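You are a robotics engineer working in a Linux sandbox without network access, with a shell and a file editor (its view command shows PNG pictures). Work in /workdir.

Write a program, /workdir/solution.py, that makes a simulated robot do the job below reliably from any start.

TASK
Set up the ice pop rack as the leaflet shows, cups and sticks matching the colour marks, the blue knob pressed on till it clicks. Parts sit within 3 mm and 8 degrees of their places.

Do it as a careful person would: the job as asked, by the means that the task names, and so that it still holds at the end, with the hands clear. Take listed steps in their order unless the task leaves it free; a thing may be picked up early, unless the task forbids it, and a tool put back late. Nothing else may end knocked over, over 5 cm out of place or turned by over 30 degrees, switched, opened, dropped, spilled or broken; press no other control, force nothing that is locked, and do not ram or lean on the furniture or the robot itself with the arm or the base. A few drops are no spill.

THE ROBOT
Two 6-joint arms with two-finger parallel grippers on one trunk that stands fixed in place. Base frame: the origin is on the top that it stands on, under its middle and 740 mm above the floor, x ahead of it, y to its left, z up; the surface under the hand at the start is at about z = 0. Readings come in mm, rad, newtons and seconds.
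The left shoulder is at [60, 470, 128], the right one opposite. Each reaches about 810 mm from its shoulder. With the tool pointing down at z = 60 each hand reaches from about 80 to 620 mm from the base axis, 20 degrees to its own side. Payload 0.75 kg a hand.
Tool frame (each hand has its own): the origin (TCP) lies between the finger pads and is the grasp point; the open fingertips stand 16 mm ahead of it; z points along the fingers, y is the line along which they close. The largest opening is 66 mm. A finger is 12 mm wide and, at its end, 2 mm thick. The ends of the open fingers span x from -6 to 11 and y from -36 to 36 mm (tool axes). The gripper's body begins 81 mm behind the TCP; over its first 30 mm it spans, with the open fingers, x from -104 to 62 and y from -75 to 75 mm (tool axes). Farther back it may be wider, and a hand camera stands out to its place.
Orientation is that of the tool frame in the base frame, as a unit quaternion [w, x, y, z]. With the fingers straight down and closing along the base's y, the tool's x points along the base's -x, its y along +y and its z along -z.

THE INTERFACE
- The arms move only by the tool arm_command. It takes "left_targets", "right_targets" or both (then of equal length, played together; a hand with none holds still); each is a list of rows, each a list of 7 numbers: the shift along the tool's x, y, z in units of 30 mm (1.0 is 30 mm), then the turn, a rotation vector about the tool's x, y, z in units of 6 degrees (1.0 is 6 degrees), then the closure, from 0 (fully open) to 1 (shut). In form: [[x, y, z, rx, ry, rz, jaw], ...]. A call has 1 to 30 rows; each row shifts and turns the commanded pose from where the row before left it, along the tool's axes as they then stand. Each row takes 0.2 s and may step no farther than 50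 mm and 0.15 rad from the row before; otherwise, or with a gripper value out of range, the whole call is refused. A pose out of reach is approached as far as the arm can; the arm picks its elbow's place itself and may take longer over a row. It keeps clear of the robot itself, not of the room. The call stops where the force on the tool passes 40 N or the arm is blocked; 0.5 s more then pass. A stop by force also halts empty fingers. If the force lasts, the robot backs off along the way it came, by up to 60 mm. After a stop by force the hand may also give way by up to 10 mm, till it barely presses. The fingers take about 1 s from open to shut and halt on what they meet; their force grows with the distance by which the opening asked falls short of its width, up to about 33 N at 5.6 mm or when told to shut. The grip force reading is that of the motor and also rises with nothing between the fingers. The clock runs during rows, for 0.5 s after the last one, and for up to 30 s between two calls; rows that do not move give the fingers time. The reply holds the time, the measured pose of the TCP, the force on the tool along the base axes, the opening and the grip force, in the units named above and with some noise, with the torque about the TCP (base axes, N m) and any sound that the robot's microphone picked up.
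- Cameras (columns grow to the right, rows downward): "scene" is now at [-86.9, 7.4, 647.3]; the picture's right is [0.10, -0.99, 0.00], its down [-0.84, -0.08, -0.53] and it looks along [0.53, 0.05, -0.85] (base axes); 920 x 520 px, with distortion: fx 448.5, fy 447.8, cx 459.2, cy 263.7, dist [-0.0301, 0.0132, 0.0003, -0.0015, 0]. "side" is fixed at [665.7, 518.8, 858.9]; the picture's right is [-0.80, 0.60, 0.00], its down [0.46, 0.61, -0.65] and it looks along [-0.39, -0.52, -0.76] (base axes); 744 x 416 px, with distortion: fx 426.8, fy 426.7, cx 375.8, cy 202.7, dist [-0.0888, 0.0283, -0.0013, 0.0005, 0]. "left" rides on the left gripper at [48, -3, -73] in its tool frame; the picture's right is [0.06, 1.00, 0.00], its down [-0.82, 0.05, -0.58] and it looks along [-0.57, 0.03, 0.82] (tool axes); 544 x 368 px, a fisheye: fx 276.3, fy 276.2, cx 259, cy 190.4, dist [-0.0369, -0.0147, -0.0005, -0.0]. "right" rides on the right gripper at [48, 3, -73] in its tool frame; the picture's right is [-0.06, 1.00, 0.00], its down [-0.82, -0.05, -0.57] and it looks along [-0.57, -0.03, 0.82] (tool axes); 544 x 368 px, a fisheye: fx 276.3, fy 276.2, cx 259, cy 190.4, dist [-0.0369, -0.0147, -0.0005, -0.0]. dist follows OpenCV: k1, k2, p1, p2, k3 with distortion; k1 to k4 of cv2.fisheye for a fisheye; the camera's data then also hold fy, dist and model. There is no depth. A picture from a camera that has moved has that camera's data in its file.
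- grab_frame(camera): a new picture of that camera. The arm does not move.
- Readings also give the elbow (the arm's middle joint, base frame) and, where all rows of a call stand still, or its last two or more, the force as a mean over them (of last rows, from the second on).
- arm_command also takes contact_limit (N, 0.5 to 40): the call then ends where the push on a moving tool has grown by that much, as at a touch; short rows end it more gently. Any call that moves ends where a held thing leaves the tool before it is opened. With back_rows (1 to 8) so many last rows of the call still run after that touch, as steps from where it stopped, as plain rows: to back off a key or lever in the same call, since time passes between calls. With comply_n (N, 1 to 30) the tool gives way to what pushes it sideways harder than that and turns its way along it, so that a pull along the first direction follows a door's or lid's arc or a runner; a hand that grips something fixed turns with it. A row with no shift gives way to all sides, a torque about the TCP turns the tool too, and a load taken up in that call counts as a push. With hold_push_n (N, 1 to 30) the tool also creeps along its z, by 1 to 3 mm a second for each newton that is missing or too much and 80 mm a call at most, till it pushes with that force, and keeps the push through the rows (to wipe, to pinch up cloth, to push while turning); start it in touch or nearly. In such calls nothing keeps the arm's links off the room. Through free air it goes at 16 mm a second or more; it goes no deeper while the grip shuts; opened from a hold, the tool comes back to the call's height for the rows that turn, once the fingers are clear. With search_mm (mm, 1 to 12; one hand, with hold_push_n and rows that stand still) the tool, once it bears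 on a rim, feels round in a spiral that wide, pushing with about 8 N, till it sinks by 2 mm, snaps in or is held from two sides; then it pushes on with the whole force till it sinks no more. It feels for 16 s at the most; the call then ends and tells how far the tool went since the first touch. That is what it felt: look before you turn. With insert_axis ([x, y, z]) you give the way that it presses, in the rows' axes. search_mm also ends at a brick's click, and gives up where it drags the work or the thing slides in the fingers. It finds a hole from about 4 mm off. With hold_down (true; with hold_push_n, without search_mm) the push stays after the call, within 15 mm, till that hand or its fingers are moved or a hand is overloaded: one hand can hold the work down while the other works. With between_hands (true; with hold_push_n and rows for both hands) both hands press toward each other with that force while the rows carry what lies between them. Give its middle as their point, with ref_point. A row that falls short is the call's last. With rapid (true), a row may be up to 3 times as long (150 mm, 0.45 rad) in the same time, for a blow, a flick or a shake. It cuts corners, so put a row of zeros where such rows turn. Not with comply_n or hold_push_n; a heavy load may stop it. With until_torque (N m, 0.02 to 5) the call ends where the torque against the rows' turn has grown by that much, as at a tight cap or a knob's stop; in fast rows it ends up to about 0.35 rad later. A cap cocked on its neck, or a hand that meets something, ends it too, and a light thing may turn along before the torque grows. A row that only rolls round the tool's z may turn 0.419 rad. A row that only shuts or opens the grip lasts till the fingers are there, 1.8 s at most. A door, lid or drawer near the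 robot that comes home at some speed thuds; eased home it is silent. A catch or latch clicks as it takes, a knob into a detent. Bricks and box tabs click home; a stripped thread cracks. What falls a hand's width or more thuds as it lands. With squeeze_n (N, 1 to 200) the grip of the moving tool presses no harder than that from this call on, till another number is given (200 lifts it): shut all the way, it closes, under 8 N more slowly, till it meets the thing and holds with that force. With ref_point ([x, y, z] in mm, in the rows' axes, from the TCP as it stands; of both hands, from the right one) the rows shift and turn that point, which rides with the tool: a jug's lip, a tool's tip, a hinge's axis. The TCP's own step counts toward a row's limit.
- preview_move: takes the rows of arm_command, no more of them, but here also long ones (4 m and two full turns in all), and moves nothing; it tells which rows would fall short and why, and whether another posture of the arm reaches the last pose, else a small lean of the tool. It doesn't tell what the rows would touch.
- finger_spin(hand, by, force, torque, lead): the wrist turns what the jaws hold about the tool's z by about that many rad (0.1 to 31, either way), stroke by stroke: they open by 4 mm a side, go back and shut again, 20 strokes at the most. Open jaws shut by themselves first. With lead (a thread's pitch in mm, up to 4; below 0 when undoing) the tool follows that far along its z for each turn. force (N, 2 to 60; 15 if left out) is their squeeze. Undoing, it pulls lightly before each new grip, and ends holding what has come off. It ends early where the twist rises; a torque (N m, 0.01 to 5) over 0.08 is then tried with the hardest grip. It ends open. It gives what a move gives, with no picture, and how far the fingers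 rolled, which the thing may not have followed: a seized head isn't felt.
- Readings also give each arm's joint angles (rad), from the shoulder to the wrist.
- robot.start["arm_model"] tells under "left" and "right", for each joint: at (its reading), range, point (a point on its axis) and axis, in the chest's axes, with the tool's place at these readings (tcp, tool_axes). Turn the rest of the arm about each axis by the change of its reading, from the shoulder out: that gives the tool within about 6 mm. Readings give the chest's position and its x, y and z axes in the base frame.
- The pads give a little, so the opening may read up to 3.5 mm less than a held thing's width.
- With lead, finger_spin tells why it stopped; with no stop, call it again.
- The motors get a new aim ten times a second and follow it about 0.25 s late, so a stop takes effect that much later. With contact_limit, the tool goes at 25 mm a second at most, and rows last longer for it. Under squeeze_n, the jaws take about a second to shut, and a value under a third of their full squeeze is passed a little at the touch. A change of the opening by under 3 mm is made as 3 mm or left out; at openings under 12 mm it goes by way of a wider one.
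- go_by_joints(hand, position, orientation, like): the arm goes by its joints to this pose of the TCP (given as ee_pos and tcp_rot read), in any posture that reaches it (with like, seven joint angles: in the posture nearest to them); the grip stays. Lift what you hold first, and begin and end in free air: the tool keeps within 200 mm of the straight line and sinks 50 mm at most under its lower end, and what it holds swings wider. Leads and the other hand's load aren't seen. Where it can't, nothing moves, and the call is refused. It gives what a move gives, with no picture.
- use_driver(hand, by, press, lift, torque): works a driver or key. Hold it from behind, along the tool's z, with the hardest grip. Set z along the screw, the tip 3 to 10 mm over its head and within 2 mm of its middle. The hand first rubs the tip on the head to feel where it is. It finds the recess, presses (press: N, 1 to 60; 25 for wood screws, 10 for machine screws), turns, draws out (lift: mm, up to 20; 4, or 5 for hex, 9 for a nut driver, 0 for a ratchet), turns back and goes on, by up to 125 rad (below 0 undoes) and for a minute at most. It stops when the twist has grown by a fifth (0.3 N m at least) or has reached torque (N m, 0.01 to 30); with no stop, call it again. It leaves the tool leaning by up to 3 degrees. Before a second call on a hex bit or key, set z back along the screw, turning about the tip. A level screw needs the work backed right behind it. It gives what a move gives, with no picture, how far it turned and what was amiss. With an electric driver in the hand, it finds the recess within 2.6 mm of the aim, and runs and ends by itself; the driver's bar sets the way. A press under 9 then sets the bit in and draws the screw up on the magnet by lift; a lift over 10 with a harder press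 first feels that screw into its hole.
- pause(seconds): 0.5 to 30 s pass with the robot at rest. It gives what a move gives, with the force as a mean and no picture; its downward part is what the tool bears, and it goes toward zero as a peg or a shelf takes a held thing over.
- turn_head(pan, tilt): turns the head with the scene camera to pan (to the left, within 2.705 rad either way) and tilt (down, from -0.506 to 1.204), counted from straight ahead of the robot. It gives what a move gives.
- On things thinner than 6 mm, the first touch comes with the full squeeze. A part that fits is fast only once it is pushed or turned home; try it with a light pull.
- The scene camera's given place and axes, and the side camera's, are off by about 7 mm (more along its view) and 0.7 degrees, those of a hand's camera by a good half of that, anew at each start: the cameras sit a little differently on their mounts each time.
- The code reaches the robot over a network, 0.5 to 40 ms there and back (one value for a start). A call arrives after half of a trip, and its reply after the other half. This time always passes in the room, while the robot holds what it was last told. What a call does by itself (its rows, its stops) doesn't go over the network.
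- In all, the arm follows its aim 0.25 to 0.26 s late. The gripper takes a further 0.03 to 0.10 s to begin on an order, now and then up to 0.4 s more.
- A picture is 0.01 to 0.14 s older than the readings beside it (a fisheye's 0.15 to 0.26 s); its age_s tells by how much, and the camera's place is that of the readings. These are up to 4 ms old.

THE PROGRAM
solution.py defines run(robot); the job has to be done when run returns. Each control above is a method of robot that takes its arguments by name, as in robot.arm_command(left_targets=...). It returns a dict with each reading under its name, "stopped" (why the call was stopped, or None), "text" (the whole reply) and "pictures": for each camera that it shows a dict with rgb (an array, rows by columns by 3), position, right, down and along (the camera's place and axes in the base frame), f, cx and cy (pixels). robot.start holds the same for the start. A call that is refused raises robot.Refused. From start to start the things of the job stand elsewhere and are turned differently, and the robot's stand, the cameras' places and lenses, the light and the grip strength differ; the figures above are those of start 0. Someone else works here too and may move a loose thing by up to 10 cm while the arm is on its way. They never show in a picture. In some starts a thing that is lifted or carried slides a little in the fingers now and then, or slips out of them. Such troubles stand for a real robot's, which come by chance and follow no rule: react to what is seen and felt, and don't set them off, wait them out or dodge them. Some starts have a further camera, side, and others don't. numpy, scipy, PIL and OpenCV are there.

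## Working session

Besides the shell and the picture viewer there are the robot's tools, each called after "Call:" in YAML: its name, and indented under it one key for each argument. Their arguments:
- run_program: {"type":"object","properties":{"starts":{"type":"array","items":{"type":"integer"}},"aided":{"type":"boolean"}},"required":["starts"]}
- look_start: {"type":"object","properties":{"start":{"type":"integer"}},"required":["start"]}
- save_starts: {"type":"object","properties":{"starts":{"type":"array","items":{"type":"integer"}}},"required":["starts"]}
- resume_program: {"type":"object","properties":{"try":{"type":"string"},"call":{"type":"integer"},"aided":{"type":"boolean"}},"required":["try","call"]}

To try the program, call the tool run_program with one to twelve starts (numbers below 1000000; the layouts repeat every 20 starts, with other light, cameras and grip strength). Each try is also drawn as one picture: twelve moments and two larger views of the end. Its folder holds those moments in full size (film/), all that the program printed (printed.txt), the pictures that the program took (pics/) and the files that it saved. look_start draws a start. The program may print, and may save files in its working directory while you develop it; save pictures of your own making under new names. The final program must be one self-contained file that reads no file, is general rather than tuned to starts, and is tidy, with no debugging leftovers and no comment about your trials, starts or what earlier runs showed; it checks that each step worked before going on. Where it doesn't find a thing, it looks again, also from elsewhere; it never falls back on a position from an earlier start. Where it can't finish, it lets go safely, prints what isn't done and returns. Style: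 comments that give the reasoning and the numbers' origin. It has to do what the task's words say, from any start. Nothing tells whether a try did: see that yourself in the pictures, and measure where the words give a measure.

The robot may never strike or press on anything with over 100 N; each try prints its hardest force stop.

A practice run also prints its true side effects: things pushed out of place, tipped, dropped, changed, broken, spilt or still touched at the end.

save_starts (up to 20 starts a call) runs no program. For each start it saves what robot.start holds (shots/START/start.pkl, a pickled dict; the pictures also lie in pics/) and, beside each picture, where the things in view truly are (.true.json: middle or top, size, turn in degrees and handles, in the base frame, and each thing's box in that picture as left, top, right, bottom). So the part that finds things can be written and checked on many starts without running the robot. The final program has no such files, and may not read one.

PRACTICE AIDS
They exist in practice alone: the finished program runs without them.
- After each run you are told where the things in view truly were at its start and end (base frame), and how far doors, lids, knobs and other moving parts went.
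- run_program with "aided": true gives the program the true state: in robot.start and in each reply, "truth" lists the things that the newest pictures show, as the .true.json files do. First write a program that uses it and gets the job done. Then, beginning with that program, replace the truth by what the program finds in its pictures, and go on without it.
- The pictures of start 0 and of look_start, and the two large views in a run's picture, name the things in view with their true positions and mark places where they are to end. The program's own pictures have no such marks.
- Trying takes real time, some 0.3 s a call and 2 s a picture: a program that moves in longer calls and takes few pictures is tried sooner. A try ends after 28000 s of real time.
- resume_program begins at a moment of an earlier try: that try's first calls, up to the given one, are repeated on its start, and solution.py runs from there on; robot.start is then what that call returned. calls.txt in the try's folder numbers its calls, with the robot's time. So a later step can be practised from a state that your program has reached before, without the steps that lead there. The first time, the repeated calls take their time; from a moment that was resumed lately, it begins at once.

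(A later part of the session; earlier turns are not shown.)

```bash
cd /workdir; cat src/50_world* src/60_arm*
```

```text
# ---------------------------------------------------------------- what stands where

class Unfinished(Exception):
    """The job cannot be carried on."""


class Thing:
    def __init__(self, kind, colour, T=None):
        self.kind, self.colour = kind, colour
        self.T = T            # None while it is not known, or in a hand
        self.held = False
        self.home = None      # its seat, once it has been seen to sit there

    def __str__(self):
        return f"the {self.colour} {self.kind.name}" if self.colour in POP_COLOURS else f"the {self.kind.name}"

    @property
    def middle(self):
        return apply(self.T, self.kind.hull.middle)

    @property
    def body(self):
        return self.kind.hull, self.T


Guess = collections.namedtuple("Guess", "kind T rarity socket")


class World:
    def __init__(self):
        self.rack, self.leaflet = Thing(RACK, "pale"), Thing(LEAFLET, "pale")
        self.guide, self.battens, self.knob = Thing(GUIDE, "pale"), Thing(BATTENS, "wood"), Thing(KNOB, "blue")
        self.rests = [Thing(kind, "wood") for kind in 2 * (CUP_REST, STICK_REST)]
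        self.pops = [Thing(kind, colour) for kind in (CUP, STICK) for colour in 2 * POP_COLOURS]
        self.loose = self.rests + [self.guide] + self.pops + [self.knob]
        self.marks = []       # the colour of the mark at each of SLOTS
        self.table = None     # the table's edges, as rows of outward normal and offset

    def known(self, but=()):
        return [t for t in [self.rack, self.leaflet, self.battens] + self.loose if t.T is not None and t not in but]

    def bodies(self, but=()):
        return [t.body for t in self.known(but)]

    def inside_table(self, points):
        """How far within the table's edges points lie."""
        return -(np.asarray(points)[..., :2] @ self.table[:, :2].T + self.table[:, 2]).max(-1)

    def sockets(self, kind, but=()):
        """The holders and poses in which a part of this kind could be standing, and none is known to."""
        found = [(holder, holder.T @ pose((0, y, z))) for holder in self.known(but) if tilt(holder.T) < 10 * DEG
                 for part, y, z in SOCKETS.get(holder.kind, ()) if part is kind]
        return [(holder, T) for holder, T in found
                if not any(t.kind is kind and norm(t.T[:3, 3] - T[:3, 3]) < 15 for t in self.known(but))]

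    # ---- the fixed things, from a picture of the whole table

    def find_table(self, view):
        mask = cv2.morphologyEx(view.table.astype(np.uint8), cv2.MORPH_OPEN, np.ones((9, 9), np.uint8))
        _, labels, stats, _ = cv2.connectedComponentsWithStats(mask)
        v, u = np.nonzero((labels > 0) & (stats[labels, 4] > 1500) & (np.indices(mask.shape) % 4 == 0).all(0))
        self.table = ConvexHull(view.on_level(np.c_[u, v], 0)[:, :2]).equations

    def find_rack(self, view):
        """Look for a row of six colour marks, two of each colour, with grey between and around them."""
        pop = cv2.GaussianBlur(sum(view.paint(c) for c in POP_COLOURS), (0, 0), 1.5)
        marks = np.array([(-34.7, y, -7) for y in SLOTS])
        around = np.array([(-34.7, 0, -7), (-34.7, 135, -7), (-34.7, -135, -7), *(marks + (0, 0, -22))])
        places = np.array(list(itertools.product(range(120, 620, 5), range(-380, 380, 5), [DECK]))).reshape(100, -1, 3)
        tries = []
        for yaw in np.arange(-40, 41, 2.5) * DEG:
            on, off = ([sample(pop, view.pixels(places + p)) for p in ps @ rot_z(yaw).T] for ps in (marks, around))
            score = np.sum(on, 0) - np.sum(off, 0)
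            tries.append((score.max(), pose(places.reshape(-1, 3)[score.argmax()], rot_z(yaw))))
        for _, T in sorted(tries, key=lambda t: -t[0])[:5]:
            found = fit(lambda d: [sight(view, RACK.shape, varied(T, d, (0, 0, 0)), view.covers)],
                        [10, 10, 8, 0.012, 0.012, 0.04], (6, 4, 3))
            T = varied(T, found.x, (0, 0, 0))
            shares = np.array([sample(view.paint(c), view.pixels(apply(T, marks))[None])[0] for c in POP_COLOURS])
            colours = [POP_COLOURS[i] for i in shares.argmax(0)]
            if found.shares[0] > 0.5 and shares.max(0).min() > 0.3 and sorted(colours) == sorted(2 * POP_COLOURS):
                self.marks = colours
                self.rack.T = pose(view.on_level(view.pixels(T[:3, 3]), DECK)[0], rot_z(heading(T[:, 0])))
                return True
        return False

    def find_leaflet(self, view):
        """The leaflet is the big pale board behind the rack."""
        hidden = grown(view.silhouette(view.covers + [self.rack.body]), 2)
        pale = cv2.GaussianBlur(view.paint("pale"), (0, 0), 2)
        value = np.pad(((2 * pale - 1) * ~hidden).astype(np.float32)[1:-1, 1:-1], 1)
        face = np.array([(148 * h, y, 257 * h) for h in np.linspace(0.03, 0.97, 9) for y in np.linspace(-200, 200, 13)])
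        places = np.array(list(itertools.product(range(60, 460, 10), range(-300, 300, 10), [-DECK])))
        places = apply(self.rack.T, places)[:, None]
        tries = []
        for yaw in np.arange(-30, 31, 5) * DEG:
            score = sample(value, view.pixels(places + face @ rot_z(yaw).T)).sum(1)
            tries.append((score.max(), pose(places[score.argmax(), 0], rot_z(yaw))))
        fits = [(fit(lambda d: [sight(view, LEAFLET.shape, varied(T, d, (0, 0, 0)), view.covers, "pale")],
                     [20, 20, 2, 0.005, 0.01, 0.1], (16, 8, 4)), T) for _, T in sorted(tries, key=lambda t: -t[0])[:3]]
        found, T = max(fits, key=lambda f: f[0].shares[0])
        if found.shares[0] > 0.35:
            self.leaflet.T = varied(T, found.x, (0, 0, 0))
        return self.leaflet.T is not None

    # ---- the loose things, from any picture

    def free_pixels(self, view, colour, but=()):
        """Where a colour would be news: over the table, off the robot, and off the known things that have it.
        The floor's tiles are red too."""
        taken = [t.body for t in self.known(but) if t.colour == colour and t.kind is not BATTENS]
        taken += [(MARK.hull, self.rack.T @ pose((0, y, 0))) for y, c in zip(SLOTS, self.marks) if c == colour]
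        over_table = cv2.resize((self.inside_table(view.ground) > 25).astype(np.uint8), (view.width, view.height))
        return (over_table > 0) & ~(grown(view.silhouette(taken), 2) | view.robot)

    def covers(self, view, but=()):
        return view.covers + [(t.kind.shape if t.kind is GUIDE else t.kind.hull, t.T) for t in self.known(but)]

    def refine(self, view, guess, colour, but=(), loosely=False):
        """Fit a guess to the edges. A thing that rests as guessed is held to that level and tilt."""
        kind, T = guess[:2]
        middle, eye = apply(T, kind.hull.middle), view.T[:3, 3]
        sightline = unit(middle - eye)
        covers = [(s, C) for s, C in self.covers(view, but)
                  if norm(np.cross(apply(C, s.middle) - eye, sightline)) < s.radius + kind.hull.radius + 10]
        spread = [8, 8, 10, 0.25, 0.25, 0.25] if loosely else [8, 8, 2.5, 0.015, 0.015, 0.2]
        reach = int(np.clip(6 * view.scale(middle), 4, 12))
        found = fit(lambda d: [sight(view, kind.shape, varied(T, d, kind.hull.middle), covers, colour)],
                    spread, (reach, (reach + 3) // 2, 3))
        return varied(T, found.x, kind.hull.middle), found.shares[0]

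    def guesses(self, view, kind, pixel):
        """The ways in which a thing of this kind could be standing or lying so as to show at that pixel."""
        for _, T in self.sockets(kind):
            if norm(view.pixels(T[:3, 3]) - pixel) < (kind.hull.radius + 12) * view.scale(T[:3, 3]):
                yield Guess(kind, T, 0, True)
        tops = [t for t in self.known() if tilt(t.T) < 10 * DEG and t.kind is not LEAFLET and len(kind.lies) > 1]
        grounds = [(0.0, None)] + [(t.T[2, 3], t) for t in tops] + [(14.0, None)] * (kind is GUIDE)
        for (R, rarity), (level, ground) in itertools.product(kind.lies, grounds):
            height = apply(kind.resting(R, (0, 0), level), kind.hull.middle)[2]
            xy = view.on_level(pixel, height)[0, :2]
            if ground and (np.abs(apply(inv(ground.T), [*xy, level])[:2]) > ground.kind.hull.half[:2] + 10).any():
                continue
            if self.inside_table(xy) > 0:
                span = 2 * np.pi / kind.spins if abs(R[2, 2]) > 0.999 else 2 * np.pi
                for yaw in np.arange(0, span - 0.01, (7.5 if kind.hull.radius > 100 else 15) * DEG if span > 1 else 1):
                    yield Guess(kind, kind.resting(rot_z(yaw) @ R, xy, level), rarity + bool(ground), False)

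    def explain(self, view, colour, kinds, free, pixel, hints=()):
        """The kind and pose that best explain the colour round a pixel, or None."""
        guesses = [g for kind in kinds for g in self.guesses(view, kind, pixel)] + list(hints)
        if not guesses:
            return None
        radius = max(g.kind.hull.radius * view.scale(g.T[:3, 3]) for g in guesses[::7])
        patch = Patch(view, colour, free, pixel, 1.5 * radius + 4, self.covers(view))
        slid = []
        for g in guesses:
            gain, T = patch.slide(g.kind.hull, g.T, 8 * view.scale(g.T[:3, 3]) if g.socket else 0.7 * radius)
            slid.append((gain, g._replace(T=T)))
        shortlist, taken = [], collections.Counter()
        for _, g in sorted(slid, key=lambda s: -s[0]):
            group = g.kind, g.socket, round(g.T[2, 3]), round(g.T[2, 2], 2)
            taken[group] += 1
            if taken[group] <= 3 and (g.socket or clearance([(g.kind.hull, g.T)], self.bodies(), 0) > -9):
                shortlist.append((patch.match(g.kind.hull, g.T).gain * (1 - 0.04 * g.rarity), g))
        results = []
        for _, g in sorted(shortlist, key=lambda s: -s[0])[:5]:
            loosely = view.fisheye and g.rarity > 1
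            T, share = self.refine(view, g, colour, loosely=loosely or 0.8 < g.T[2, 2] < 0.99)
            results.append((patch.match(g.kind.hull, T), share, g._replace(T=T)))
        most = max((m.shown * m.quality for m, _, _ in results), default=0) + 1
        results = [(m.gain / most + 0.7 * share - 0.04 * g.rarity, g) for m, share, g in results
                   if m.quality > 0.6 and m.shown > max(25, 0.2 * m.whole) and share > 0.25]
        return max(results, key=lambda r: r[0])[1] if results else None

    def search(self, view, colour, reach=np.inf):
        """Look for the missing things of one colour, no farther than `reach` from the camera."""
        tried = np.zeros((view.height, view.width), bool)
        for _ in range(16):
            missing = [t for t in self.loose if t.colour == colour and t.T is None and not t.held]
            if not missing:
                return
            free = self.free_pixels(view, colour)
            news = ((view.paint(colour) > 0.5) & free & ~tried).astype(np.uint8)
            count, labels, stats, centres = cv2.connectedComponentsWithStats(cv2.erode(news, np.ones((2, 2), np.uint8)))
            spots = [i for i in range(1, count) if stats[i, 4] > 15 and self.may_hold_a_thing(view, centres[i], reach)]
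            if not spots:
                return
            spot = max(spots, key=lambda i: stats[i, 4])
            found = self.explain(view, colour, {t.kind: t for t in missing}, free, centres[spot])
            if found:
                next(t for t in missing if t.kind is found.kind).T = found.T
            else:
                tried |= grown(labels == spot, 2)

    def may_hold_a_thing(self, view, pixel, reach):
        """Whether a ray gets down to the parts' height over the table without meeting the leaflet first."""
        high, eye = view.on_level(pixel, 80), view.T[:3, 3]
        back = inv(self.leaflet.T)
        return (self.inside_table(high[0]) > 0 and norm(high[0] - eye) < reach
                and not LEAFLET.hull.hides(apply(back, eye), apply(back, high))[0])

    def recheck(self, view, thing):
        """Follow a known thing by up to a centimetre; forget it where the picture shows that it is gone.
        Gives whether it was seen."""
        hull, scale, pixel = thing.kind.hull, view.scale(thing.middle), view.pixels(thing.middle)
        if not view.shows(pixel) or apply(inv(view.T), thing.middle)[2] < 20:
            return False
        patch = Patch(view, thing.colour, self.free_pixels(view, thing.colour, [thing]), pixel,
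                      (hull.radius + 14) * scale + 4, self.covers(view, [thing]))
        before = patch.match(hull, thing.T)
        if before.shown < max(25, 0.3 * before.whole):
            return False
        loosely = view.fisheye and 0.4 < thing.T[2, 2] < 0.995
        T, _ = max((self.refine(view, Guess(thing.kind, T, 0, False), thing.colour, [thing], loosely)
                    for T in (thing.T, patch.slide(hull, thing.T, 10 * scale)[1])), key=lambda f: f[1])
        after = patch.match(hull, T)
        if max(before.quality, after.quality) < 0.55:
            thing.T = None
        elif after.quality > max(before.quality - 0.05, 0.55):
            thing.T = T
        return thing.T is not None

    def update(self, view, reach=np.inf):
        """Bring the loose things within `reach` of the camera up to date."""
        for colour in ("wood", "pale") + POP_COLOURS + ("blue",):
            for thing in self.loose:
                if (thing.colour == colour and thing.T is not None and not thing.home
                        and norm(thing.middle - view.T[:3, 3]) < reach):
                    self.recheck(view, thing)
            self.search(view, colour, reach)
        guide = self.guide.T
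        if guide is not None and abs(guide[2, 3] - 22) < 6 and tilt(guide) < 5 * DEG:
            self.battens.T = pose((*guide[:2, 3], 14), rot_z(heading(guide[:, 0])))


# ---------------------------------------------------------------- moving a soft arm

class Slipped(Exception):
    """The part has left the fingers."""


def jacobian(hand, q, point):
    """Shift of a point of the tool and turn of the tool, in the base axes, for a radian at each joint."""
    T = tool_at(hand, q)
    return np.column_stack([miss(T, tool_at(hand, q + d), point) / 1e-5 for d in 1e-5 * np.eye(6)])


def miss(T, goal, point):
    return np.r_[apply(goal, point) - apply(T, point), Rotation.from_matrix(goal[:3, :3] @ T[:3, :3].T).as_rotvec()]


class Lag:
    """How far each joint's aim has to lead the joint, which friction and the arm's weight hold back.

    The lead is weights . (1, load, way, way * |load|), with way = +-1 as the joint turns. It differs from
    start to start, so a Kalman filter learns the weights; it begins with those of test moves, in mrad."""
    WEIGHTS = [(0, 0, 2, 0), (8, -22, 5, 12), (3, -8, 7, 0), (0, 0, 4, 0), (0, 0, 5, 0), (0, 0, 3.5, 0)]
    SPREADS = [(3, 1, 1, 1), (12, 25, 3, 4), (8, 20, 3, 3), (3, 20, 2, 3), (4, 30, 2, 5), (3, 1, 2, 1)]
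    SCATTER = np.array([1.0, 1.5, 2.0, 3.0, 3.0, 3.0]) / 1000   # of where a joint comes to rest

    def __init__(self, hand):
        self.hand = hand
        self.weights = np.array(self.WEIGHTS) / 1000
        self.spread = np.array([np.diag(np.square(s)) for s in np.array(self.SPREADS) / 1000])

    def terms(self, q, way):
        load = -jacobian(self.hand, q, (0, 0, -100))[2] / 500
        return np.c_[np.ones(6), load, way, way * np.abs(load)]

    def lead(self, q, way):
        return (self.weights * self.terms(q, way)).sum(1)

    def learn(self, q, way, lead):
        for j, terms in enumerate(self.terms(q, way)):
            if way[j]:
                self.spread[j] += np.diag([0.7, 0, 0.4, 0]) ** 2 * self.SCATTER[j] ** 2
                gain = self.spread[j] @ terms / (terms @ self.spread[j] @ terms + self.SCATTER[j] ** 2)
                self.weights[j] += gain * (lead[j] - self.weights[j] @ terms)
                self.spread[j] -= np.outer(gain, terms @ self.spread[j])


class Arm:
    """One arm. `angles` are as read, `q` and `tool` as they truly are, and `aim` is what the motors were told."""

    def __init__(self, robot, hand):
        self.robot, self.hand = robot, hand
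        self.offsets, self.mount, self.lag = np.zeros(6), camera_mount(hand), Lag(hand)
        self.jaw = 0.0
        self.load = self.grip = None   # the thing in the fingers, and its pose in the tool's frame
        self.width = 0.0               # the opening with which it was taken
        self.read(robot.start)
        self.aim, self.adrift = self.angles, True

    def read(self, reply):
        self.reply = reply
        self.angles, self.opening = joints_read(self.hand, reply), reply[self.hand + "_width"]

    @property
    def q(self):
        return self.angles + self.offsets

    @property
    def tool(self):
        return tool_at(self.hand, self.q)

    def bodies(self, q=None, opening=None):
        q = self.q if q is None else q
        own = arm_bodies(self.hand, q, self.opening if opening is None else opening)
        return own + ([(self.load.kind.hull, own[0][1] @ self.grip)] if self.load else [])

    def send(self, aims, **options):
        """Give the motors these aims, a row for each, or more where one would be too long.
        Gives whether the rows ran to their end."""
        chain = [self.aim]
        for aim in aims:
            far, turn = gap(tool_at(self.hand, chain[-1]), tool_at(self.hand, aim))
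            chain += list(np.linspace(chain[-1], aim, 2 + int(max(far / 45, turn / 0.135)))[1:])
        poses = [tool_at(self.hand, aim) for aim in chain]
        rows = [[*(as_nudge(inv(a) @ b) / np.repeat([30, 6 * DEG], 3)).tolist(), self.jaw] for a, b in zip(poses, poses[1:])]
        for first in range(0, len(rows), 30):
            self.read(self.robot.arm_command(**{self.hand + "_targets": rows[first:first + 30]}, **options))
            stopped = self.reply["stopped"]
            self.aim = chain[min(first + 30, len(rows))]
            if stopped:
                note("stop", stopped)  #D
                self.aim, self.adrift = self.angles, True
            if self.load and self.opening < self.width - 6:
                raise Slipped
            if stopped:
                return False
        return True

    def anchor(self):
        """Rows are steps from the last aim, which a stop leaves unsure; this gives the arm an outright one."""
        if self.adrift:
            T = tool_at(self.hand, self.aim)
            turn = np.roll(Rotation.from_matrix(T[:3, :3]).as_quat(), 1)
            with contextlib.suppress(self.robot.Refused):
                self.read(self.robot.go_by_joints(hand=self.hand, position=T[:3, 3].tolist(), orientation=turn.tolist(),
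                                                  like=list(self.reply[self.hand + "_joint angles"])))
                self.adrift = False

    def aim_for(self, q, way, held):
        """The aim that takes each joint to q going that way. One with no way keeps its aim, and its friction holds it."""
        return np.where(way != 0, q - self.offsets + self.lag.lead(q, way), held)

    def follow(self, path):
        """Take the joints through a list of true angles."""
        self.anchor()
        path = np.vstack([self.q, path])
        ways = np.sign(np.diff(path, axis=0)) * (np.abs(path - path[0]).max(0) > Lag.SCATTER / 3)
        aims = [self.aim]
        for q, way in zip(path, [ways[0], *ways]):
            aims.append(self.aim_for(q, way, aims[-1]))
        done = self.send(aims[1:] + aims[-1:])
        if done:
            self.lag.learn(self.q, ways[-1], self.aim - self.angles)
        return done

    def glide(self, T, stride=15.0):
        """Move the tool straight to T, by `stride` mm a row."""
        far, turn = gap(self.tool, T)
        shares = np.linspace(0, 1, 2 + int(max(far / stride, turn / 0.06)))[1:]
        path = [joints_for(self.hand, between(self.tool, T, s)) for s in shares]
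        return min(map(leeway, path)) > -0.04 and self.follow(path)

    def feel(self, T, stride, push=7.0):
        """Move the tool straight down to T, `stride` mm a call, till something holds it back. Gives whether it got there.
        The robot's own stop at a touch is of no use here: each joint that turns round changes the force read by
        up to 25 N. Only its upward part stays steady on the way down."""
        self.anchor()
        start, q, along, calm = self.tool, self.q, 0.0, np.inf
        far, way = gap(start, T)[0], unit(T[:3, 3] - start[:3, 3])
        while (got := (self.tool[:3, 3] - start[:3, 3]) @ way) < far - 0.5:
            lift = self.reply[self.hand + "_contact_force"][2]
            if along:
                calm = min(calm, max(lift, 4))
            note("feel", along, got, far, self.reply[self.hand + "_contact_force"])  #D
            if along > got + 9 or along and lift > calm + push:
                return False
            along += np.clip(far - got, 1, stride)
            goal = joints_for(self.hand, shifted(between(start, T, min(along / far, 1)), max(along - far, 0) * way))
            ways = np.sign(goal - q) * (np.abs(goal - q) > Lag.SCATTER / 5)
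            if not self.send([self.aim_for(q + share * (goal - q), ways, self.aim) for share in (0.5, 1)]):
                return False
            q = np.where(ways != 0, goal, q)
        return True

    def trim(self, T, point, tolerance, tries=4):
        """Bring a point of the tool and the tool's turn to T, within tolerances along and about the base axes.
        Each joint that moves adds its own scatter, so only those move that are worth it."""
        for _ in range(tries):
            error = miss(self.tool, T, point) / tolerance
            if np.abs(error).max() < 1:
                return True
            J = jacobian(self.hand, self.q, point) / np.array(tolerance)[:, None]
            options = []
            for used in itertools.product((0, 1), repeat=6):
                step = np.linalg.lstsq(J * used, error, rcond=None)[0] * used
                options.append((norm(J @ step - error) ** 2 + norm(J * used * Lag.SCATTER) ** 2 / 2, step))
            step = min(options, key=lambda o: o[0])[1]
            if not step.any() or leeway(self.q + step) < -0.04 or not self.follow([self.q + step]):
                break
        return np.abs(miss(self.tool, T, point) / tolerance).max() < 1

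    def set_jaws(self, opening):
        self.jaw = float(1 - min(opening, WIDEST) / WIDEST)
        self.send([self.aim])
```

```bash
cd /workdir; cat src/70_plan*
```

```text
# ---------------------------------------------------------------- choosing grasps and ways

# `tool` is the tool's pose in the part's frame. `lean` turns it about the line along which the fingers close,
# from straight above the part; where it is positive the hand camera is underneath.
Grasp = collections.namedtuple("Grasp", "tool width opening lean cost")


def grasps(kind, holds):
    """Each hold is (closing axis, width, z of the faces' middle, how far the tips pass that, cost)."""
    found = []
    for (axis, width, z, depth, cost), lean in itertools.product(holds, range(-170, 181, 10)):
        closing = np.eye(3)[axis]
        R = np.column_stack([np.cross(closing, -UP), closing, -UP]) @ rot_y(-lean * DEG)
        tool = pose(z * UP + depth * R[:, 2] - R @ PAD, R)
        if clearance([(PALM, tool)], [(kind.hull, np.eye(4))]) > 0:
            found.append(Grasp(tool, width, min(width + 14, WIDEST), lean * DEG, cost))
    return found


# The tips stop short of a flange's or a handle's lower edge, since that comes to lie on the rack.
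GRASPS = {CUP: grasps(CUP, [(0, 52, -5.5, 3, 0), (1, 32, -5.5, 3, 0.8), (0, 39, -52, 2, 2), (1, 19, -52, 2, 2)]),
          STICK: grasps(STICK, [(0, 24, -14, 6, 0), (1, 12, -12, 4, 1.5), (0, 24, -14, 0, 1)]),
          KNOB: grasps(KNOB, [(0, 26, -5.7, 3.5, 0), (0, 17, -19, 2, 2)]),
          GUIDE: grasps(GUIDE, [(0, 56, -4, 2.5, 0)])}
STANDOFF = 55.0   # from here the hand camera sees a part whole, between the open fingers
PARKED = np.array([0.0, -0.57, 2.09, 0.0, 1.62, 0.0])   # folded over its foot, out of the scene camera's way

# One carry: the poses of the tool as it takes the part, and of the part as it is let go.
Carry = collections.namedtuple("Carry", "arm grasp tool place end cost")


def backed_off(tool, by):
    return tool @ pose((0, 0, -by))


def lowest(bodies):
    return min(apply(T, shape.corners)[:, 2].min() for shape, T in bodies)


class Place:
    """A pose in which a part stands or could be put down, and what each grasp costs there."""

    def __init__(self, world, thing, T, holder=None, penalty=0.0):
        self.world, self.kind, self.T, self.holder, self.penalty = world, thing.kind, T, holder, penalty
        self.others = world.bodies([thing]) + [(STAND, np.eye(4))]
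        # `rise` takes the part's foot 12 mm over all that lies beside it.
        foot = apply(T, thing.kind.hull.probes)
        near = [apply(B, b.probes) for b, B in world.bodies([thing, world.leaflet])]
        near = np.vstack(near)
        near = near[(near[:, :2] > foot[:, :2].min(0) - 8).all(1) & (near[:, :2] < foot[:, :2].max(0) + 8).all(1)]
        self.rise = max(near[:, 2].max(initial=0) + 12 - foot[:, 2].min(), 30)
        self.reached, self.cleared = {}, {}

    def reachable(self, arm):
        """{index of a grasp: [(cost, the part's pose)]} by reach and lean alone."""
        if arm not in self.reached:
            self.reached[arm] = found = {}
            for (i, grasp), T in itertools.product(enumerate(GRASPS[self.kind]), self.kind.alike(self.T)):
                tool = T @ grasp.tool
                lean = np.arccos(np.clip(-tool[2, 2], -1, 1))
                if lean > 65 * DEG or abs(tool[2, 1]) > 0.6:
                    continue
                q = joints_for(arm.hand, tool)
                room = leeway(q)
                for other in (backed_off(tool, STANDOFF), shifted(tool, self.rise * UP)):
                    if room > 0.06:
                        there = joints_for(arm.hand, other)
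                        room = min(room, leeway(there)) if np.abs(there - q).max() < 1.2 else 0
                if room > 0.06:
                    cost = (lean / (40 * DEG)) ** 4 + 2 * max(0.3 - room, 0) + 0.1 * abs(q[5]) + 0.2 * abs(q[3])
                    if self.holder and self.kind is STICK:
                        # The handle hides the blade's tip from a camera above it.
                        cost += np.interp(grasp.lean / DEG, (-20, -10, 10, 35, 45), (6, 2, 0, 0, 4))
                    found.setdefault(i, []).append((cost, T))
        return self.reached[arm]

    def cost(self, arm, i):
        """(cost, the part's pose) of grasp i with clearances counted in; the cost is infinite where it collides."""
        if (arm, i) not in self.cleared:
            grasp, best = GRASPS[self.kind][i], (np.inf, None)
            for cost, T in sorted(self.reachable(arm).get(i, ()), key=lambda c: c[0]):
                if cost < best[0]:
                    room = room_for(arm, T @ grasp.tool, grasp.opening, self.others)
                    best = min(best, (cost + 0.25 * max(7 - room, 0) if room > 0.5 else np.inf, T), key=lambda c: c[0])
            self.cleared[arm, i] = best
        return self.cleared[arm, i]


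def room_for(arm, tool, opening, others):
    """The least clearance of the open hand at a pose and on its way there."""
    room = 7.0
    for back in (0, 20, STANDOFF):
        bodies = arm_bodies(arm.hand, joints_for(arm.hand, backed_off(tool, back)), opening)[:3]
        room = min(room, 3 * lowest(bodies), clearance(bodies, others, 7))
        if room < 0:
            break
    return room


def best_carry(arms, start, end):
    """The cheapest way to take a part from one place to another in one grip, or None."""
    if not arms:
        return None
    options = []
    for arm in arms:
        here, there = start.reachable(arm), end.reachable(arm)
        options += [(GRASPS[start.kind][i].cost + min(c for c, _ in here[i]) + min(c for c, _ in there[i]), arm, i)
                    for i in here if i in there]
    best = None
    for bound, arm, i in sorted(options, key=lambda o: o[0]):
        if best and bound >= best.cost:
            break
        grasp, (take, T) = GRASPS[start.kind][i], start.cost(arm, i)
        if take < np.inf:
            put, at = end.cost(arm, i)
            if put < np.inf and (not best or grasp.cost + take + put < best.cost):
                best = Carry(arm, grasp, T @ grasp.tool, end, at, grasp.cost + take + put)
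    return best


def free_spots(world, thing, count=5):
    """Places on the table that are well clear of everything, both arms' reach counting for most."""
    grid = np.array(list(itertools.product(range(90, 520, 20), range(-400, 401, 20), [40.0])))
    room = np.minimum(world.inside_table(grid) - 60, STAND.distance(grid) - 30)
    for shape, T in world.bodies([thing]):
        corners = apply(T, shape.corners)[:, :2]
        edges = ConvexHull(corners).equations
        room = np.minimum(room, (grid[:, :2] @ edges[:, :2].T + edges[:, 2]).max(1))
    reach = np.max([norm(grid - shoulder(hand), axis=1) for hand in SIDES], 0)
    score = np.where(room > thing.kind.hull.half[:2].max() + 22, np.minimum(room, 90) - 0.5 * np.maximum(reach - 540, 0), -np.inf)
    spots = []
    while len(spots) < count and score.max() > -np.inf:
        spots.append(grid[score.argmax(), :2])
        score[norm(grid[:, :2] - spots[-1], axis=1) < 70] = -np.inf
    return spots


def stopovers(world, thing, lying):
    """Places where a part can be put down to be taken anew: standing ones, or lying ones too."""
    kind, places = thing.kind, []
    if kind is STICK:
        # A stick stands only in a slot, and one in a slot of its own colour would be a step out of turn.
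        for holder, T in world.sockets(STICK, [thing]):
            y = apply(inv(world.rack.T), T[:3, 3])[1]
            if holder is not world.guide or world.marks[np.abs(np.array(SLOTS) - y).argmin()] != thing.colour:
                places.append(Place(world, thing, T, holder, 1.5))
    for R, rarity in kind.lies if lying else kind.lies[:1]:
        upright = R[2, 2] > 0.999
        if upright or lying and abs(R[2, 2]) < 0.35:
            span = 2 * np.pi / kind.spins if upright else 2 * np.pi
            for xy, yaw in itertools.product(free_spots(world, thing), np.arange(0, span - 0.01, 30 * DEG)):
                places.append(Place(world, thing, kind.resting(rot_z(yaw) @ R, xy), None, 1 + rarity))
    return places


def best_route(world, arms, thing, goal):
    """The carries that take a part to the goal at least cost, by way of up to two stopovers; or None."""
    def total(route):
        return sum(c.cost + c.place.penalty + 2 for c in route)

    start = Place(world, thing, thing.T)
    direct = best_carry(arms, start, goal)
    routes = [[direct]] if direct else []
    for lying in (False, True):
        if routes and min(map(total, routes)) < (12 if lying else 5.5):
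            break
        places = stopovers(world, thing, lying)
        lasts = {p: best_carry(arms, p, goal) for p in places if p.T[2, 2] > 0.999}
        lasts = sorted(((c.cost, p, c) for p, c in lasts.items() if c), key=lambda l: l[0])
        routes += [[first, last] for _, p, last in lasts[:16] if (first := best_carry(arms, start, p))]
        if lying and not routes:
            firsts = sorted((c for p in places if (c := best_carry(arms, start, p))), key=lambda c: c.cost)
            routes += [[first, second, last] for first in firsts[:12] for _, p, last in lasts[:10]
                       if (second := best_carry(arms, first.place, p))]
    route = min(routes, key=total, default=None)
    return route and (total(route), route)


def raised(hand, q, by):
    """The angles that lift the tool straight up as far as the arm can, and by the shoulder alone for the rest."""
    tool = tool_at(hand, q)
    for lift in range(by, 0, -20):
        there = joints_for(hand, shifted(tool, lift * UP))
        if leeway(there) > 0 and np.abs(there - q).max() < 1:
            q, by = there, by - lift
            break
    return q - [0, by / max(norm((tool[:3, 3] - shoulder(hand))[:2]), 250), 0, 0, 0, 0]


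def way_between(arm, goal, opening, others):
    """Joint angles, a row apart, that take the arm to the goal clear of everything; or None."""
    def state(q):
        bodies = arm.bodies(q, opening)
        bodies = bodies[:3] + bodies[5:]   # the upper arm never comes near anything
        return bodies[0][1][:3, 3], clearance(bodies, others, 25), lowest(bodies)

    def is_clear(q, margin, height):
        # Near its ends the way may be as tight and as low as they are.
        at, room, low = state(q)
        return (room > min(margin, *(r + 0.006 * margin * norm(at - p) for p, r, _ in ends)) - 3
                and low > min(height, *(z + 0.7 * norm((at - p)[:2]) for p, _, z in ends)) - 8)

    def rows(a, b):
        far, turn = gap(tool_at(arm.hand, a), tool_at(arm.hand, b))
        count = 1 + int(max(far / 32, turn / 0.11, np.abs(b - a).max() / 0.11))
        return list(np.linspace(a, b, count + 1)[1:])

    start = arm.q
    ends = state(start), state(goal)
    folded = np.r_[(start[0] + goal[0]) / 2, PARKED[1:5], (start[5] + goal[5]) / 2]
    vias = [], [folded], [raised(arm.hand, folded, 100)]
    heights = sorted(itertools.product((0, 50, 100, 170), repeat=2), key=sum)
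    # A good way keeps 25 mm off what is known, and 110 mm up, over any part that someone may have moved.
    for (margin, height), via, (up, down) in itertools.product(((25, 110), (12, 40)), vias, heights):
        corners = ([start] + [raised(arm.hand, start, up)] * (up > 0) + via
                   + [raised(arm.hand, goal, down)] * (down > 0) + [goal])
        path = [q for a, b in zip(corners, corners[1:]) for q in rows(a, b)]
        if all(is_clear(q, margin, height) for q in path[2::3] + path[::3] + path[1::3]):
            # The last row is cut up so that the arm eases in.
            before = ([start] + path)[-2]
            return path[:-1] + [before + share * (goal - before) for share in (0.6, 0.9, 1)]
    return None
```

```bash
cd /workdir; cat src/80_job*
```

```text
# ---------------------------------------------------------------- the job

Seat = collections.namedtuple("Seat", "kind colour y z")   # where a part's top ends up, in the rack's frame


def tool_pose(at, camera_side, lean):
    """The tool pointing down with its camera toward a heading, and leaning that way."""
    return pose(at, rot_z(camera_side) @ rot_x(np.pi) @ rot_y(-lean))


class Job:
    def __init__(self, robot):
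        self.robot, self.world = robot, World()
        self.arms = [Arm(robot, hand) for hand in SIDES]
        self.head_error = np.eye(4)

    # ---- looking and getting about

    def look(self, arm=None):
        """A picture from an arm's camera, or from the head's."""
        camera = arm.hand if arm else "scene"
        covers = [(STAND, np.eye(4))] + [b for other in self.arms if other is not arm for b in other.bodies()]
        if arm:
            covers.append((fingers(round(arm.opening), 1.0), arm.tool))
        view = View(self.robot.grab_frame(camera=camera)["pictures"][camera], covers)
        view.T = arm.tool @ arm.mount if arm else view.T @ self.head_error
        return view

    def obstacles(self, arm):
        return self.world.bodies() + [(STAND, np.eye(4))] + [b for other in self.arms if other is not arm for b in other.bodies()]

    def travel(self, arm, goal, opening=None):
        """Take an arm to these joint angles, with the other one parked. Gives whether it got there."""
        if goal is not PARKED:
            for other in self.arms:
                if other is not arm:
                    self.park(other)
        for _ in range(3):
            path = way_between(arm, goal, max(opening or 0, arm.opening), self.obstacles(arm))
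            if path is None:
                note("no way")  #D
                return False
            if opening is not None:
                arm.jaw = 1 - opening / WIDEST
            if arm.follow(path):
                return True
        return False

    def park(self, arm):
        if np.abs(arm.q - PARKED).max() > 0.15 and not self.travel(arm, PARKED):
            raise Unfinished(f"the {arm.hand} arm finds no free way back")

    def can_stand(self, arm, tool, room):
        q = joints_for(arm.hand, tool)
        bodies = arm_bodies(arm.hand, q, WIDEST)[:3]
        return leeway(q) > 0.1 and lowest(bodies) > 110 and clearance(bodies, self.obstacles(arm), room) >= room

    # ---- getting to know the table and the robot

    def find_fixtures(self):
        """Find the rack and the leaflet, turning the head where they don't show."""
        world = self.world
        for head in (None, (0.0, 1.0), (0.4, 0.95), (-0.4, 0.95), (0.0, 0.75)):
            if head:
                self.robot.turn_head(pan=head[0], tilt=head[1])
            view = self.look()
            world.find_table(view)
            if world.find_rack(view) and world.find_leaflet(view):
                return view
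        raise Unfinished("the rack or its leaflet is not to be seen")

    def calibrate(self, scene):
        """The readings are off by some degrees in each joint, and each camera sits a little off its mount.
        The fingers show how a hand's camera sits, and the rack, seen from three sides by each, shows the rest."""
        world, sightings = self.world, []
        guess = np.r_[world.rack.T[:2, 3], heading(world.rack.T[:, 0])]

        def errors(x):
            rack = pose((x[0], x[1], DECK), rot_z(x[2]))
            found = [miss(tool_at(arm.hand, angles + x[3:].reshape(2, 6)[self.arms.index(arm)]) @ arm.mount,
                          rack @ inv(seen), (0, 0, 100)) / np.repeat([0.8, 0.005], 3) for arm, angles, seen in sightings]
            return np.r_[(x[:3] - guess) / (12, 12, 0.015), x[3:] / np.tile(np.repeat([0.012, 0.04], 3), 2), *found]

        for arm in self.arms:
            side, shots = SIDES[arm.hand], []
            for at, camera_side, lean, opening in (((0, 150, 125), 90, 10, 66), ((-90, 90, 125), 170, 5, 50),
                                                   ((0, 70, 120), 90, 35, 34)):
                tool = world.rack.T @ tool_pose(np.multiply(at, (1, side, 1)), side * camera_side * DEG, lean * DEG)
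                inward = unit((shoulder(arm.hand) - tool[:3, 3]) * (1, 1, 0))
                tool = next((T for by in range(0, 240, 20) if self.can_stand(arm, T := shifted(tool, by * inward), 30)), None)
                if tool is not None and self.travel(arm, joints_for(arm.hand, tool), opening):
                    shots.append((self.look(arm), arm.angles, arm.opening))
            nominal = arm.mount
            found = search_and_fit(lambda d: [Sight(view, blade, inv(nominal @ nudge(d)) @ pose((0, s * opening / 2, 0)), [], "dark")
                                              for view, _, opening in shots for s, blade in FINGER_BLADES.items()],
                                   [2.2, 2.2, 4, 0.004, 0.004, 0.004])
            arm.mount = nominal @ nudge(found.x)
            note("mount", arm.hand, found.x * [1, 1, 1, 57, 57, 57], np.array(found.shares))  #D
            for view, angles, opening in shots:
                tool = tool_at(arm.hand, angles + arm.offsets)
                view.T = tool @ arm.mount
                covers = [(fingers(round(opening), 1.0), tool)]
                known = any(a is arm for a, _, _ in sightings)
                found = search_and_fit(lambda d: [sight(view, RACK.shape, world.rack.T, covers, camera=view.T @ nudge(d))],
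                                       np.repeat([4, 0.015] if known else [9, 0.04], 3), 4000, 6)
                note("rack", found.x * [1, 1, 1, 57, 57, 57], found.shares[0])  #D
                show("cal", [sight(view, RACK.shape, world.rack.T, covers, camera=view.T @ nudge(found.x))])  #D
                if found.shares[0] > 0.55:
                    sightings.append((arm, angles, inv(view.T @ nudge(found.x)) @ world.rack.T))
                    x = least_squares(errors, np.r_[guess, np.zeros(12)], loss="soft_l1", f_scale=2).x
                    world.rack.T = pose((x[0], x[1], DECK), rot_z(x[2]))
                    self.arms[0].offsets, self.arms[1].offsets = x[3:].reshape(2, 6)
            if not any(a is arm for a, _, _ in sightings):
                raise Unfinished(f"the {arm.hand} hand's camera doesn't make out the rack")
        note("offsets", x[:2], x[2:] / DEG, "\n", errors(x)[15:].reshape(-1, 6))  #D
        found = search_and_fit(lambda d: [sight(scene, RACK.shape, world.rack.T, scene.covers, camera=scene.T @ nudge(d))],
                               [5, 5, 9, 0.008, 0.008, 0.008])
        self.head_error = nudge(found.x)
        note("head", found.x * [1, 1, 1, 57, 57, 57], found.shares)  #D
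        scene = View(scene.picture, scene.covers)
        scene.T = scene.T @ self.head_error
        world.find_table(scene)
        world.find_leaflet(scene)
        return scene

    def survey(self):
        for arm in self.arms:
            self.park(arm)
        view = self.look()
        self.world.update(view)
        show_world("survey", self.world, view)  #D
        return view

    def unseen(self, view, points):
        """Which points a picture doesn't show."""
        own = apply(inv(view.T), points)
        hidden = ~view.shows(view.lens(own), 15) | (own[:, 2] < 20) | (norm(own, axis=1) > (380 if view.fisheye else np.inf))
        for shape, T in view.covers + self.world.bodies():
            back = inv(T)
            hidden[~hidden] = shape.hides(apply(back, view.T[:3, 3]), apply(back, points[~hidden]))
        return hidden

    def hunt(self, wanted):
        """Look with the head, then with the hands into what was hidden from it, till one of these things is found."""
        world, view = self.world, self.survey()
        grid = np.array(list(itertools.product(range(-40, 720, 22), range(-700, 701, 22), [8.0])))
        grid = grid[(world.inside_table(grid) > 30) & (STAND.distance(grid) > 10)]
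        for shape, T in world.bodies():
            grid = grid[shape.distance(apply(inv(T), grid)) > 6]
        grid = grid[apply(inv(world.leaflet.T), grid)[:, 0] < np.where(np.abs(grid[:, 1] - world.leaflet.T[1, 3]) < 210, 0, 150)]
        points, rng = grid[self.unseen(view, grid)], np.random.default_rng(len(grid))
        lens = self.look(self.arms[0]) if all(t.T is None for t in wanted) else None
        for _ in range(12):
            if any(t.T is not None for t in wanted):
                return
            if len(points) < 6:
                points = grid
            options = []
            for target in points[rng.integers(len(points), size=150)]:
                arm = self.arms[rng.integers(2)]
                tool = tool_pose((0, 0, 0), rng.uniform(-np.pi, np.pi), rng.uniform(-35, 25) * DEG)
                # The clearest part of a hand's picture lies 15 degrees off the fingers' way, beside their tips.
                sightline = tool[:3, :3] @ (-0.26, 0, 0.97)
                tool[:3, 3] = target - rng.uniform(220, 280) * sightline - tool[:3, :3] @ arm.mount[:3, 3]
                if self.can_stand(arm, tool, 25):
                    lens.T, lens.covers = tool @ arm.mount, [(fingers(WIDEST), tool)]
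                    options.append((self.unseen(lens, points).sum(), arm, tool))
            if options:
                _, arm, tool = min(options, key=lambda o: o[0])
                if self.travel(arm, joints_for(arm.hand, tool), WIDEST):
                    view = self.look(arm)
                    world.update(view, 400)
                    show_world("hunt", world, view)  #D
                    points = points[self.unseen(view, points)]
        if all(t.T is None for t in wanted):
            raise Unfinished(f"{wanted[0]} is not to be found")

    # ---- taking and putting

    def take(self, thing, carry):
        """Look at a part from close by, and lift it. Gives False, with empty hands, where it is not as planned."""
        world, arm, grasp = self.world, carry.arm, carry.grasp
        planned = carry.tool @ inv(grasp.tool)
        if not self.travel(arm, joints_for(arm.hand, backed_off(carry.tool, STANDOFF)), grasp.opening):
            return False
        view = self.look(arm)
        thing.T = None
        world.update(view, 260)
        show_world("hover", world, view, thing)  #D
        for back, slack in ((22, 20), (0, 6)):
            if thing.T is None:
                break
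            T = thing.kind.nearest(thing.T, planned)
            tool, (far, turn) = T @ grasp.tool, gap(T, planned)
            note("seen off by", as_nudge(inv(planned) @ T) * [1, 1, 1, 57, 57, 57])  #D
            if far > slack or turn > 20 * DEG or room_for(arm, tool, grasp.opening, world.bodies([thing])) < -1:
                break
            planned = T
            if back:
                arm.glide(backed_off(tool, back))
                view = self.look(arm)
                world.recheck(view, thing)
                show_world("near", world, view, thing)  #D
                continue
            arm.trim(backed_off(tool, 20), PAD, (1.5, 1.5, 4, 0.03, 0.03, 0.03))
            arm.feel(tool, 7)
            note("at grasp", miss(arm.tool, tool, PAD) * [1, 1, 1, 57, 57, 57])  #D
            if norm(miss(arm.tool, tool, PAD)[:3]) < 5 and arm.trim(tool, PAD, (2.5, 2.5, 1.5, 0.05, 0.05, 0.05)):
                arm.set_jaws(0)
                note("width", arm.opening, miss(arm.tool, tool, PAD) * [1, 1, 1, 57, 57, 57])  #D
                if abs(arm.opening + 1.2 - grasp.width) < 3:
                    # Shutting centres the part between the fingers and squares it to them.
                    d = as_nudge(inv(arm.tool) @ tool) * (1, 0, 1, 0, 1, 0)
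                    rise = Place(world, thing, T).rise
                    arm.load, arm.grip, arm.width = thing, nudge(d) @ inv(grasp.tool), arm.opening
                    thing.T, thing.held, thing.home = None, True, None
                    arm.glide(shifted(arm.tool, (rise + 4) * UP), 10)
                    return True
                arm.set_jaws(grasp.opening)
        if gap(arm.tool, backed_off(carry.tool, STANDOFF))[0] > 15:
            arm.glide(backed_off(arm.tool, 40))
        return False

    def see_grip(self, arm, view):
        """Measure how the part sits in the fingers; it may have slid or swung."""
        thing, about = arm.load, apply(inv(arm.grip), PAD)
        own = view.covers[-1:]

        def sights(d):
            return [sight(view, thing.kind.shape, arm.tool @ varied(arm.grip, d, about), own, thing.colour)]

        near = fit(sights, [2.5, 1, 2.5, 0.025, 0.08, 0.025], (10, 5, 3))
        wide = search_and_fit(sights, [5, 1, 6, 0.025, 0.25, 0.025], 1500, 2)
        found = wide if wide.shares[0] > near.shares[0] + 0.04 else near
        note("grip", found.x * [1, 1, 1, 57, 57, 57], near.shares[0], wide.shares[0])  #D
        if found.shares[0] > 0.3:
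            arm.grip = varied(arm.grip, found.x, about)
        view.covers.append((thing.kind.hull, arm.tool @ arm.grip))

    def see_holder(self, view, holder, seat):
        """Where a picture puts a seat of the rack or the guide; what is left of the arm's error cancels that way."""
        shape = GUIDE_HOLES if holder.kind is GUIDE else holder.kind.shape
        covers, about = self.world.covers(view, [holder]), apply(inv(holder.T), seat[:3, 3])
        found = fit(lambda d: [sight(view, shape, varied(holder.T, d, about), covers)], np.repeat([2.5, 0.012], 3), (8, 4, 3))
        note("holder", found.x * [1, 1, 1, 57, 57, 57], found.shares[0])  #D
        self.last = sight(view, shape, varied(holder.T, found.x, about), covers)  #D
        return varied(seat, found.x, (0, 0, 0)) if found.shares[0] > 0.35 else None

    def aim_at(self, arm, holder, seat):
        view = self.look(arm)
        self.see_grip(arm, view)
        seen = self.see_holder(view, holder, seat)
        show("aim", [self.last, sight(view, arm.load.kind.shape, arm.tool @ arm.grip, view.covers[-2:-1], arm.load.colour)])  #D
        return seat if seen is None else seen

    def insert(self, arm, holder, nominal):
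        """Lower the held part into its seat. Gives whether it went in."""
        kind = arm.load.kind
        foot = np.array([0, 0, -2 * kind.hull.half[2]])
        tolerance = {CUP: (1.2, 1.2, 3, 0.02, 0.02, 0.02), GUIDE: (0.7, 0.7, 2, 0.012, 0.03, 0.005),
                     KNOB: (0.7, 0.7, 2, 0.03, 0.03, 0.2), STICK: (1, 0.3, 1.5, 0.03, 0.03, 0.03)}[kind]

        def tool_for(height):
            return seat @ pose(height * UP) @ inv(arm.grip)

        seat = self.aim_at(arm, holder, nominal)
        for _ in range(5):
            arm.glide(tool_for(ENTRY[kind] + 5), 10)
            for _ in range(3):
                arm.trim(tool_for(ENTRY[kind] + 5), apply(arm.grip, foot), tolerance)
                seat = self.aim_at(arm, holder, nominal)
                error = miss(arm.tool, tool_for(ENTRY[kind] + 5), apply(arm.grip, foot))
                note("error", error * [1, 1, 1, 57, 57, 57])  #D
                if np.abs(error / tolerance).max() < 1.5:
                    break
            end, at = 6 if kind is KNOB else 0, ENTRY[kind] * UP + 5
            for height, stride in ((max(ENTRY[kind] - 8, end + 2), 4), (end + 8, 12), (end, 4)):
                through = at[2] < height + 1 or arm.feel(tool_for(height), stride)
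                at = apply(inv(seat) @ arm.tool @ arm.grip, foot) - foot
                note("down", at, arm.reply[arm.hand + "_contact_force"])  #D
                if not through:
                    break
            if at[2] < end + 4:
                return kind is not KNOB or self.press(arm, seat)
        return False

    def press(self, arm, seat):
        start = arm.aim
        for by in range(2, 40, 3):
            arm.send([joints_for(arm.hand, shifted(tool_at(arm.hand, start), -by * UP))])
            note("press", by, apply(inv(seat) @ arm.tool @ arm.grip, (0, 0, 0)), arm.reply[arm.hand + "_contact_force"], arm.reply["text"].split("time_s")[0], arm.reply["text"].split("\n")[-1])  #D
            if "click" in arm.reply["text"] or arm.reply["stopped"]:
                break
        arm.follow([arm.q + 0.002 * np.array([0, -1, 0, 0, 0, 0])])
        return True

    def set_down(self, arm, T):
        """Put the held part on the table, after a look at the spot. Gives whether it got there."""
        view = self.look(arm)
        self.see_grip(arm, view)
        self.world.update(view, 260)
        if clearance([(arm.load.kind.hull, T)], self.world.bodies(), 10) < 10:
            return False
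        arm.glide(shifted(T, 8 * UP) @ inv(arm.grip))
        arm.trim(shifted(T, 8 * UP) @ inv(arm.grip), PAD, (5, 5, 3, 0.025, 0.025, 0.1))
        arm.feel(shifted(T, -4 * UP) @ inv(arm.grip), 3, 4)
        note("set down", (arm.tool @ arm.grip)[2, 3] - T[2, 3])  #D
        return True

    def let_go(self, arm, opening):
        thing, arm.load = arm.load, None
        thing.T, thing.held = arm.tool @ arm.grip, False
        arm.set_jaws(opening)
        arm.glide(backed_off(arm.tool, STANDOFF - 10), 8)

    def put(self, carry):
        arm, place = carry.arm, carry.place
        over = shifted(carry.end, (place.rise + 8) * UP) @ inv(arm.grip)
        if not self.travel(arm, joints_for(arm.hand, over)):
            raise Unfinished(f"there is no free way for {arm.load}")
        if not (self.insert(arm, place.holder, carry.end) if place.holder else self.set_down(arm, carry.end)):
            raise Unfinished(f"{arm.load} doesn't go in")
        self.let_go(arm, carry.grasp.opening)

    def check(self, arm, thing, seat):
        """See whether a part sits in its seat. The seats centre the parts, so one that is off is far off."""
        world, view = self.world, self.look(arm)
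        nominal = thing.T = self.seat_pose(seat)
        there = self.see_holder(view, world.guide if seat.kind is GUIDE else self.holder(seat), nominal)
        if seat.kind is GUIDE:
            T, there, share = there, nominal, there is not None
        else:
            there = nominal if there is None else there
            T, share = world.refine(view, Guess(thing.kind, there, 0, True), thing.colour, [thing], loosely=True)
        if share > 0.4:
            off = as_nudge(inv(there) @ thing.kind.nearest(T, there))
            note("check", thing, off * [1, 1, 1, 57, 57, 57], share)  #D
            show("check", [self.last, sight(view, thing.kind.shape, T, world.covers(view, [thing]), thing.colour)])  #D
            if norm(off[:2]) < 3 and abs(off[2]) < 3.5 and norm(off[3:]) < 7 * DEG:
                thing.home = seat
                return
        note("CHECK FAILED", share)  #D
        thing.T = None
        world.update(view, 260)

    # ---- the leaflet's steps

    def seat_pose(self, seat):
        if seat.kind in (KNOB, STICK):
            return self.world.guide.T @ pose((0, seat.y, seat.z - 20))
        return self.world.rack.T @ pose((0, seat.y, seat.z))

    def holder(self, seat):
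        return self.world.guide if seat.kind in (KNOB, STICK) else self.world.rack

    def seats(self):
        """In the leaflet's order: cups on the left, then on the right, guide, knob, sticks on the left, then on the right."""
        marks = list(zip(self.world.marks, SLOTS))
        return ([Seat(CUP, colour, y, 12) for colour, y in marks] + [Seat(GUIDE, "pale", 0, 20), Seat(KNOB, "blue", 0, 46)]
                + [Seat(STICK, colour, y, 48) for colour, y in marks])

    def open_seats(self):
        return [seat for seat in self.seats() if all(t.home != seat for t in self.world.loose)]

    def route(self, thing, seat):
        return best_route(self.world, self.arms, thing, Place(self.world, thing, self.seat_pose(seat), self.holder(seat)))

    def work_on(self, seat):
        """Carry a part one stage toward a seat."""
        things = [t for t in self.world.loose if (t.kind, t.colour) == seat[:2] and not t.home]
        if all(t.T is None for t in things):
            self.hunt(things)
        # Of two like parts, the one farther to the left serves the left seat, if it can be had.
        for thing in sorted((t for t in things if t.T is not None), key=lambda t: -t.middle[1] * np.sign(seat.y)):
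            if found := self.route(thing, seat):
                break
        else:
            raise Unfinished(f"no grasp takes {things[0]} to its place")
        route = found[1]
        note("=====", thing, thing.middle, seat.y, [(c.arm.hand, c.grasp.width, round(c.grasp.lean / DEG), round(c.cost, 1)) for c in route])  #D
        arm = route[0].arm
        try:
            if self.take(thing, route[0]):
                self.put(route[0])
                if len(route) == 1:
                    self.check(arm, thing, seat)
        except Slipped:
            note("SLIPPED", arm.reply["text"].split("time_s")[0])  #D
            arm.load, thing.held = None, False
            arm.glide(shifted(arm.tool, 30 * UP))
            self.survey()

    def get_ready(self):
        if dev_resume(self): return  #D
        for arm in self.arms:
            self.park(arm)
        scene = self.find_fixtures()
        self.world.update(scene)
        scene = self.calibrate(scene)
        for thing in self.world.loose:
            thing.T = None
        self.world.update(scene)
        show_world("survey", self.world, scene)  #D

    def work(self):
        self.get_ready()
        tries = collections.Counter()
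        while seats := self.open_seats():
            dev_dump(self)  #D
            tries[seats[0]] += 1
            if tries[seats[0]] > 10:
                raise Unfinished(f"the {seats[0].kind.name} won't stay in its place")
            self.work_on(seats[0])
        for arm in self.arms:
            self.park(arm)


def run(robot):
    robot = dev_begin(robot)  #D
    job = Job(robot)
    try:
        job.work()
        print("The rack is set up.")
    except Unfinished as trouble:
        print(f"Not finished: {trouble}.")
    finally:  #D
        dev_end(job)  #D
```

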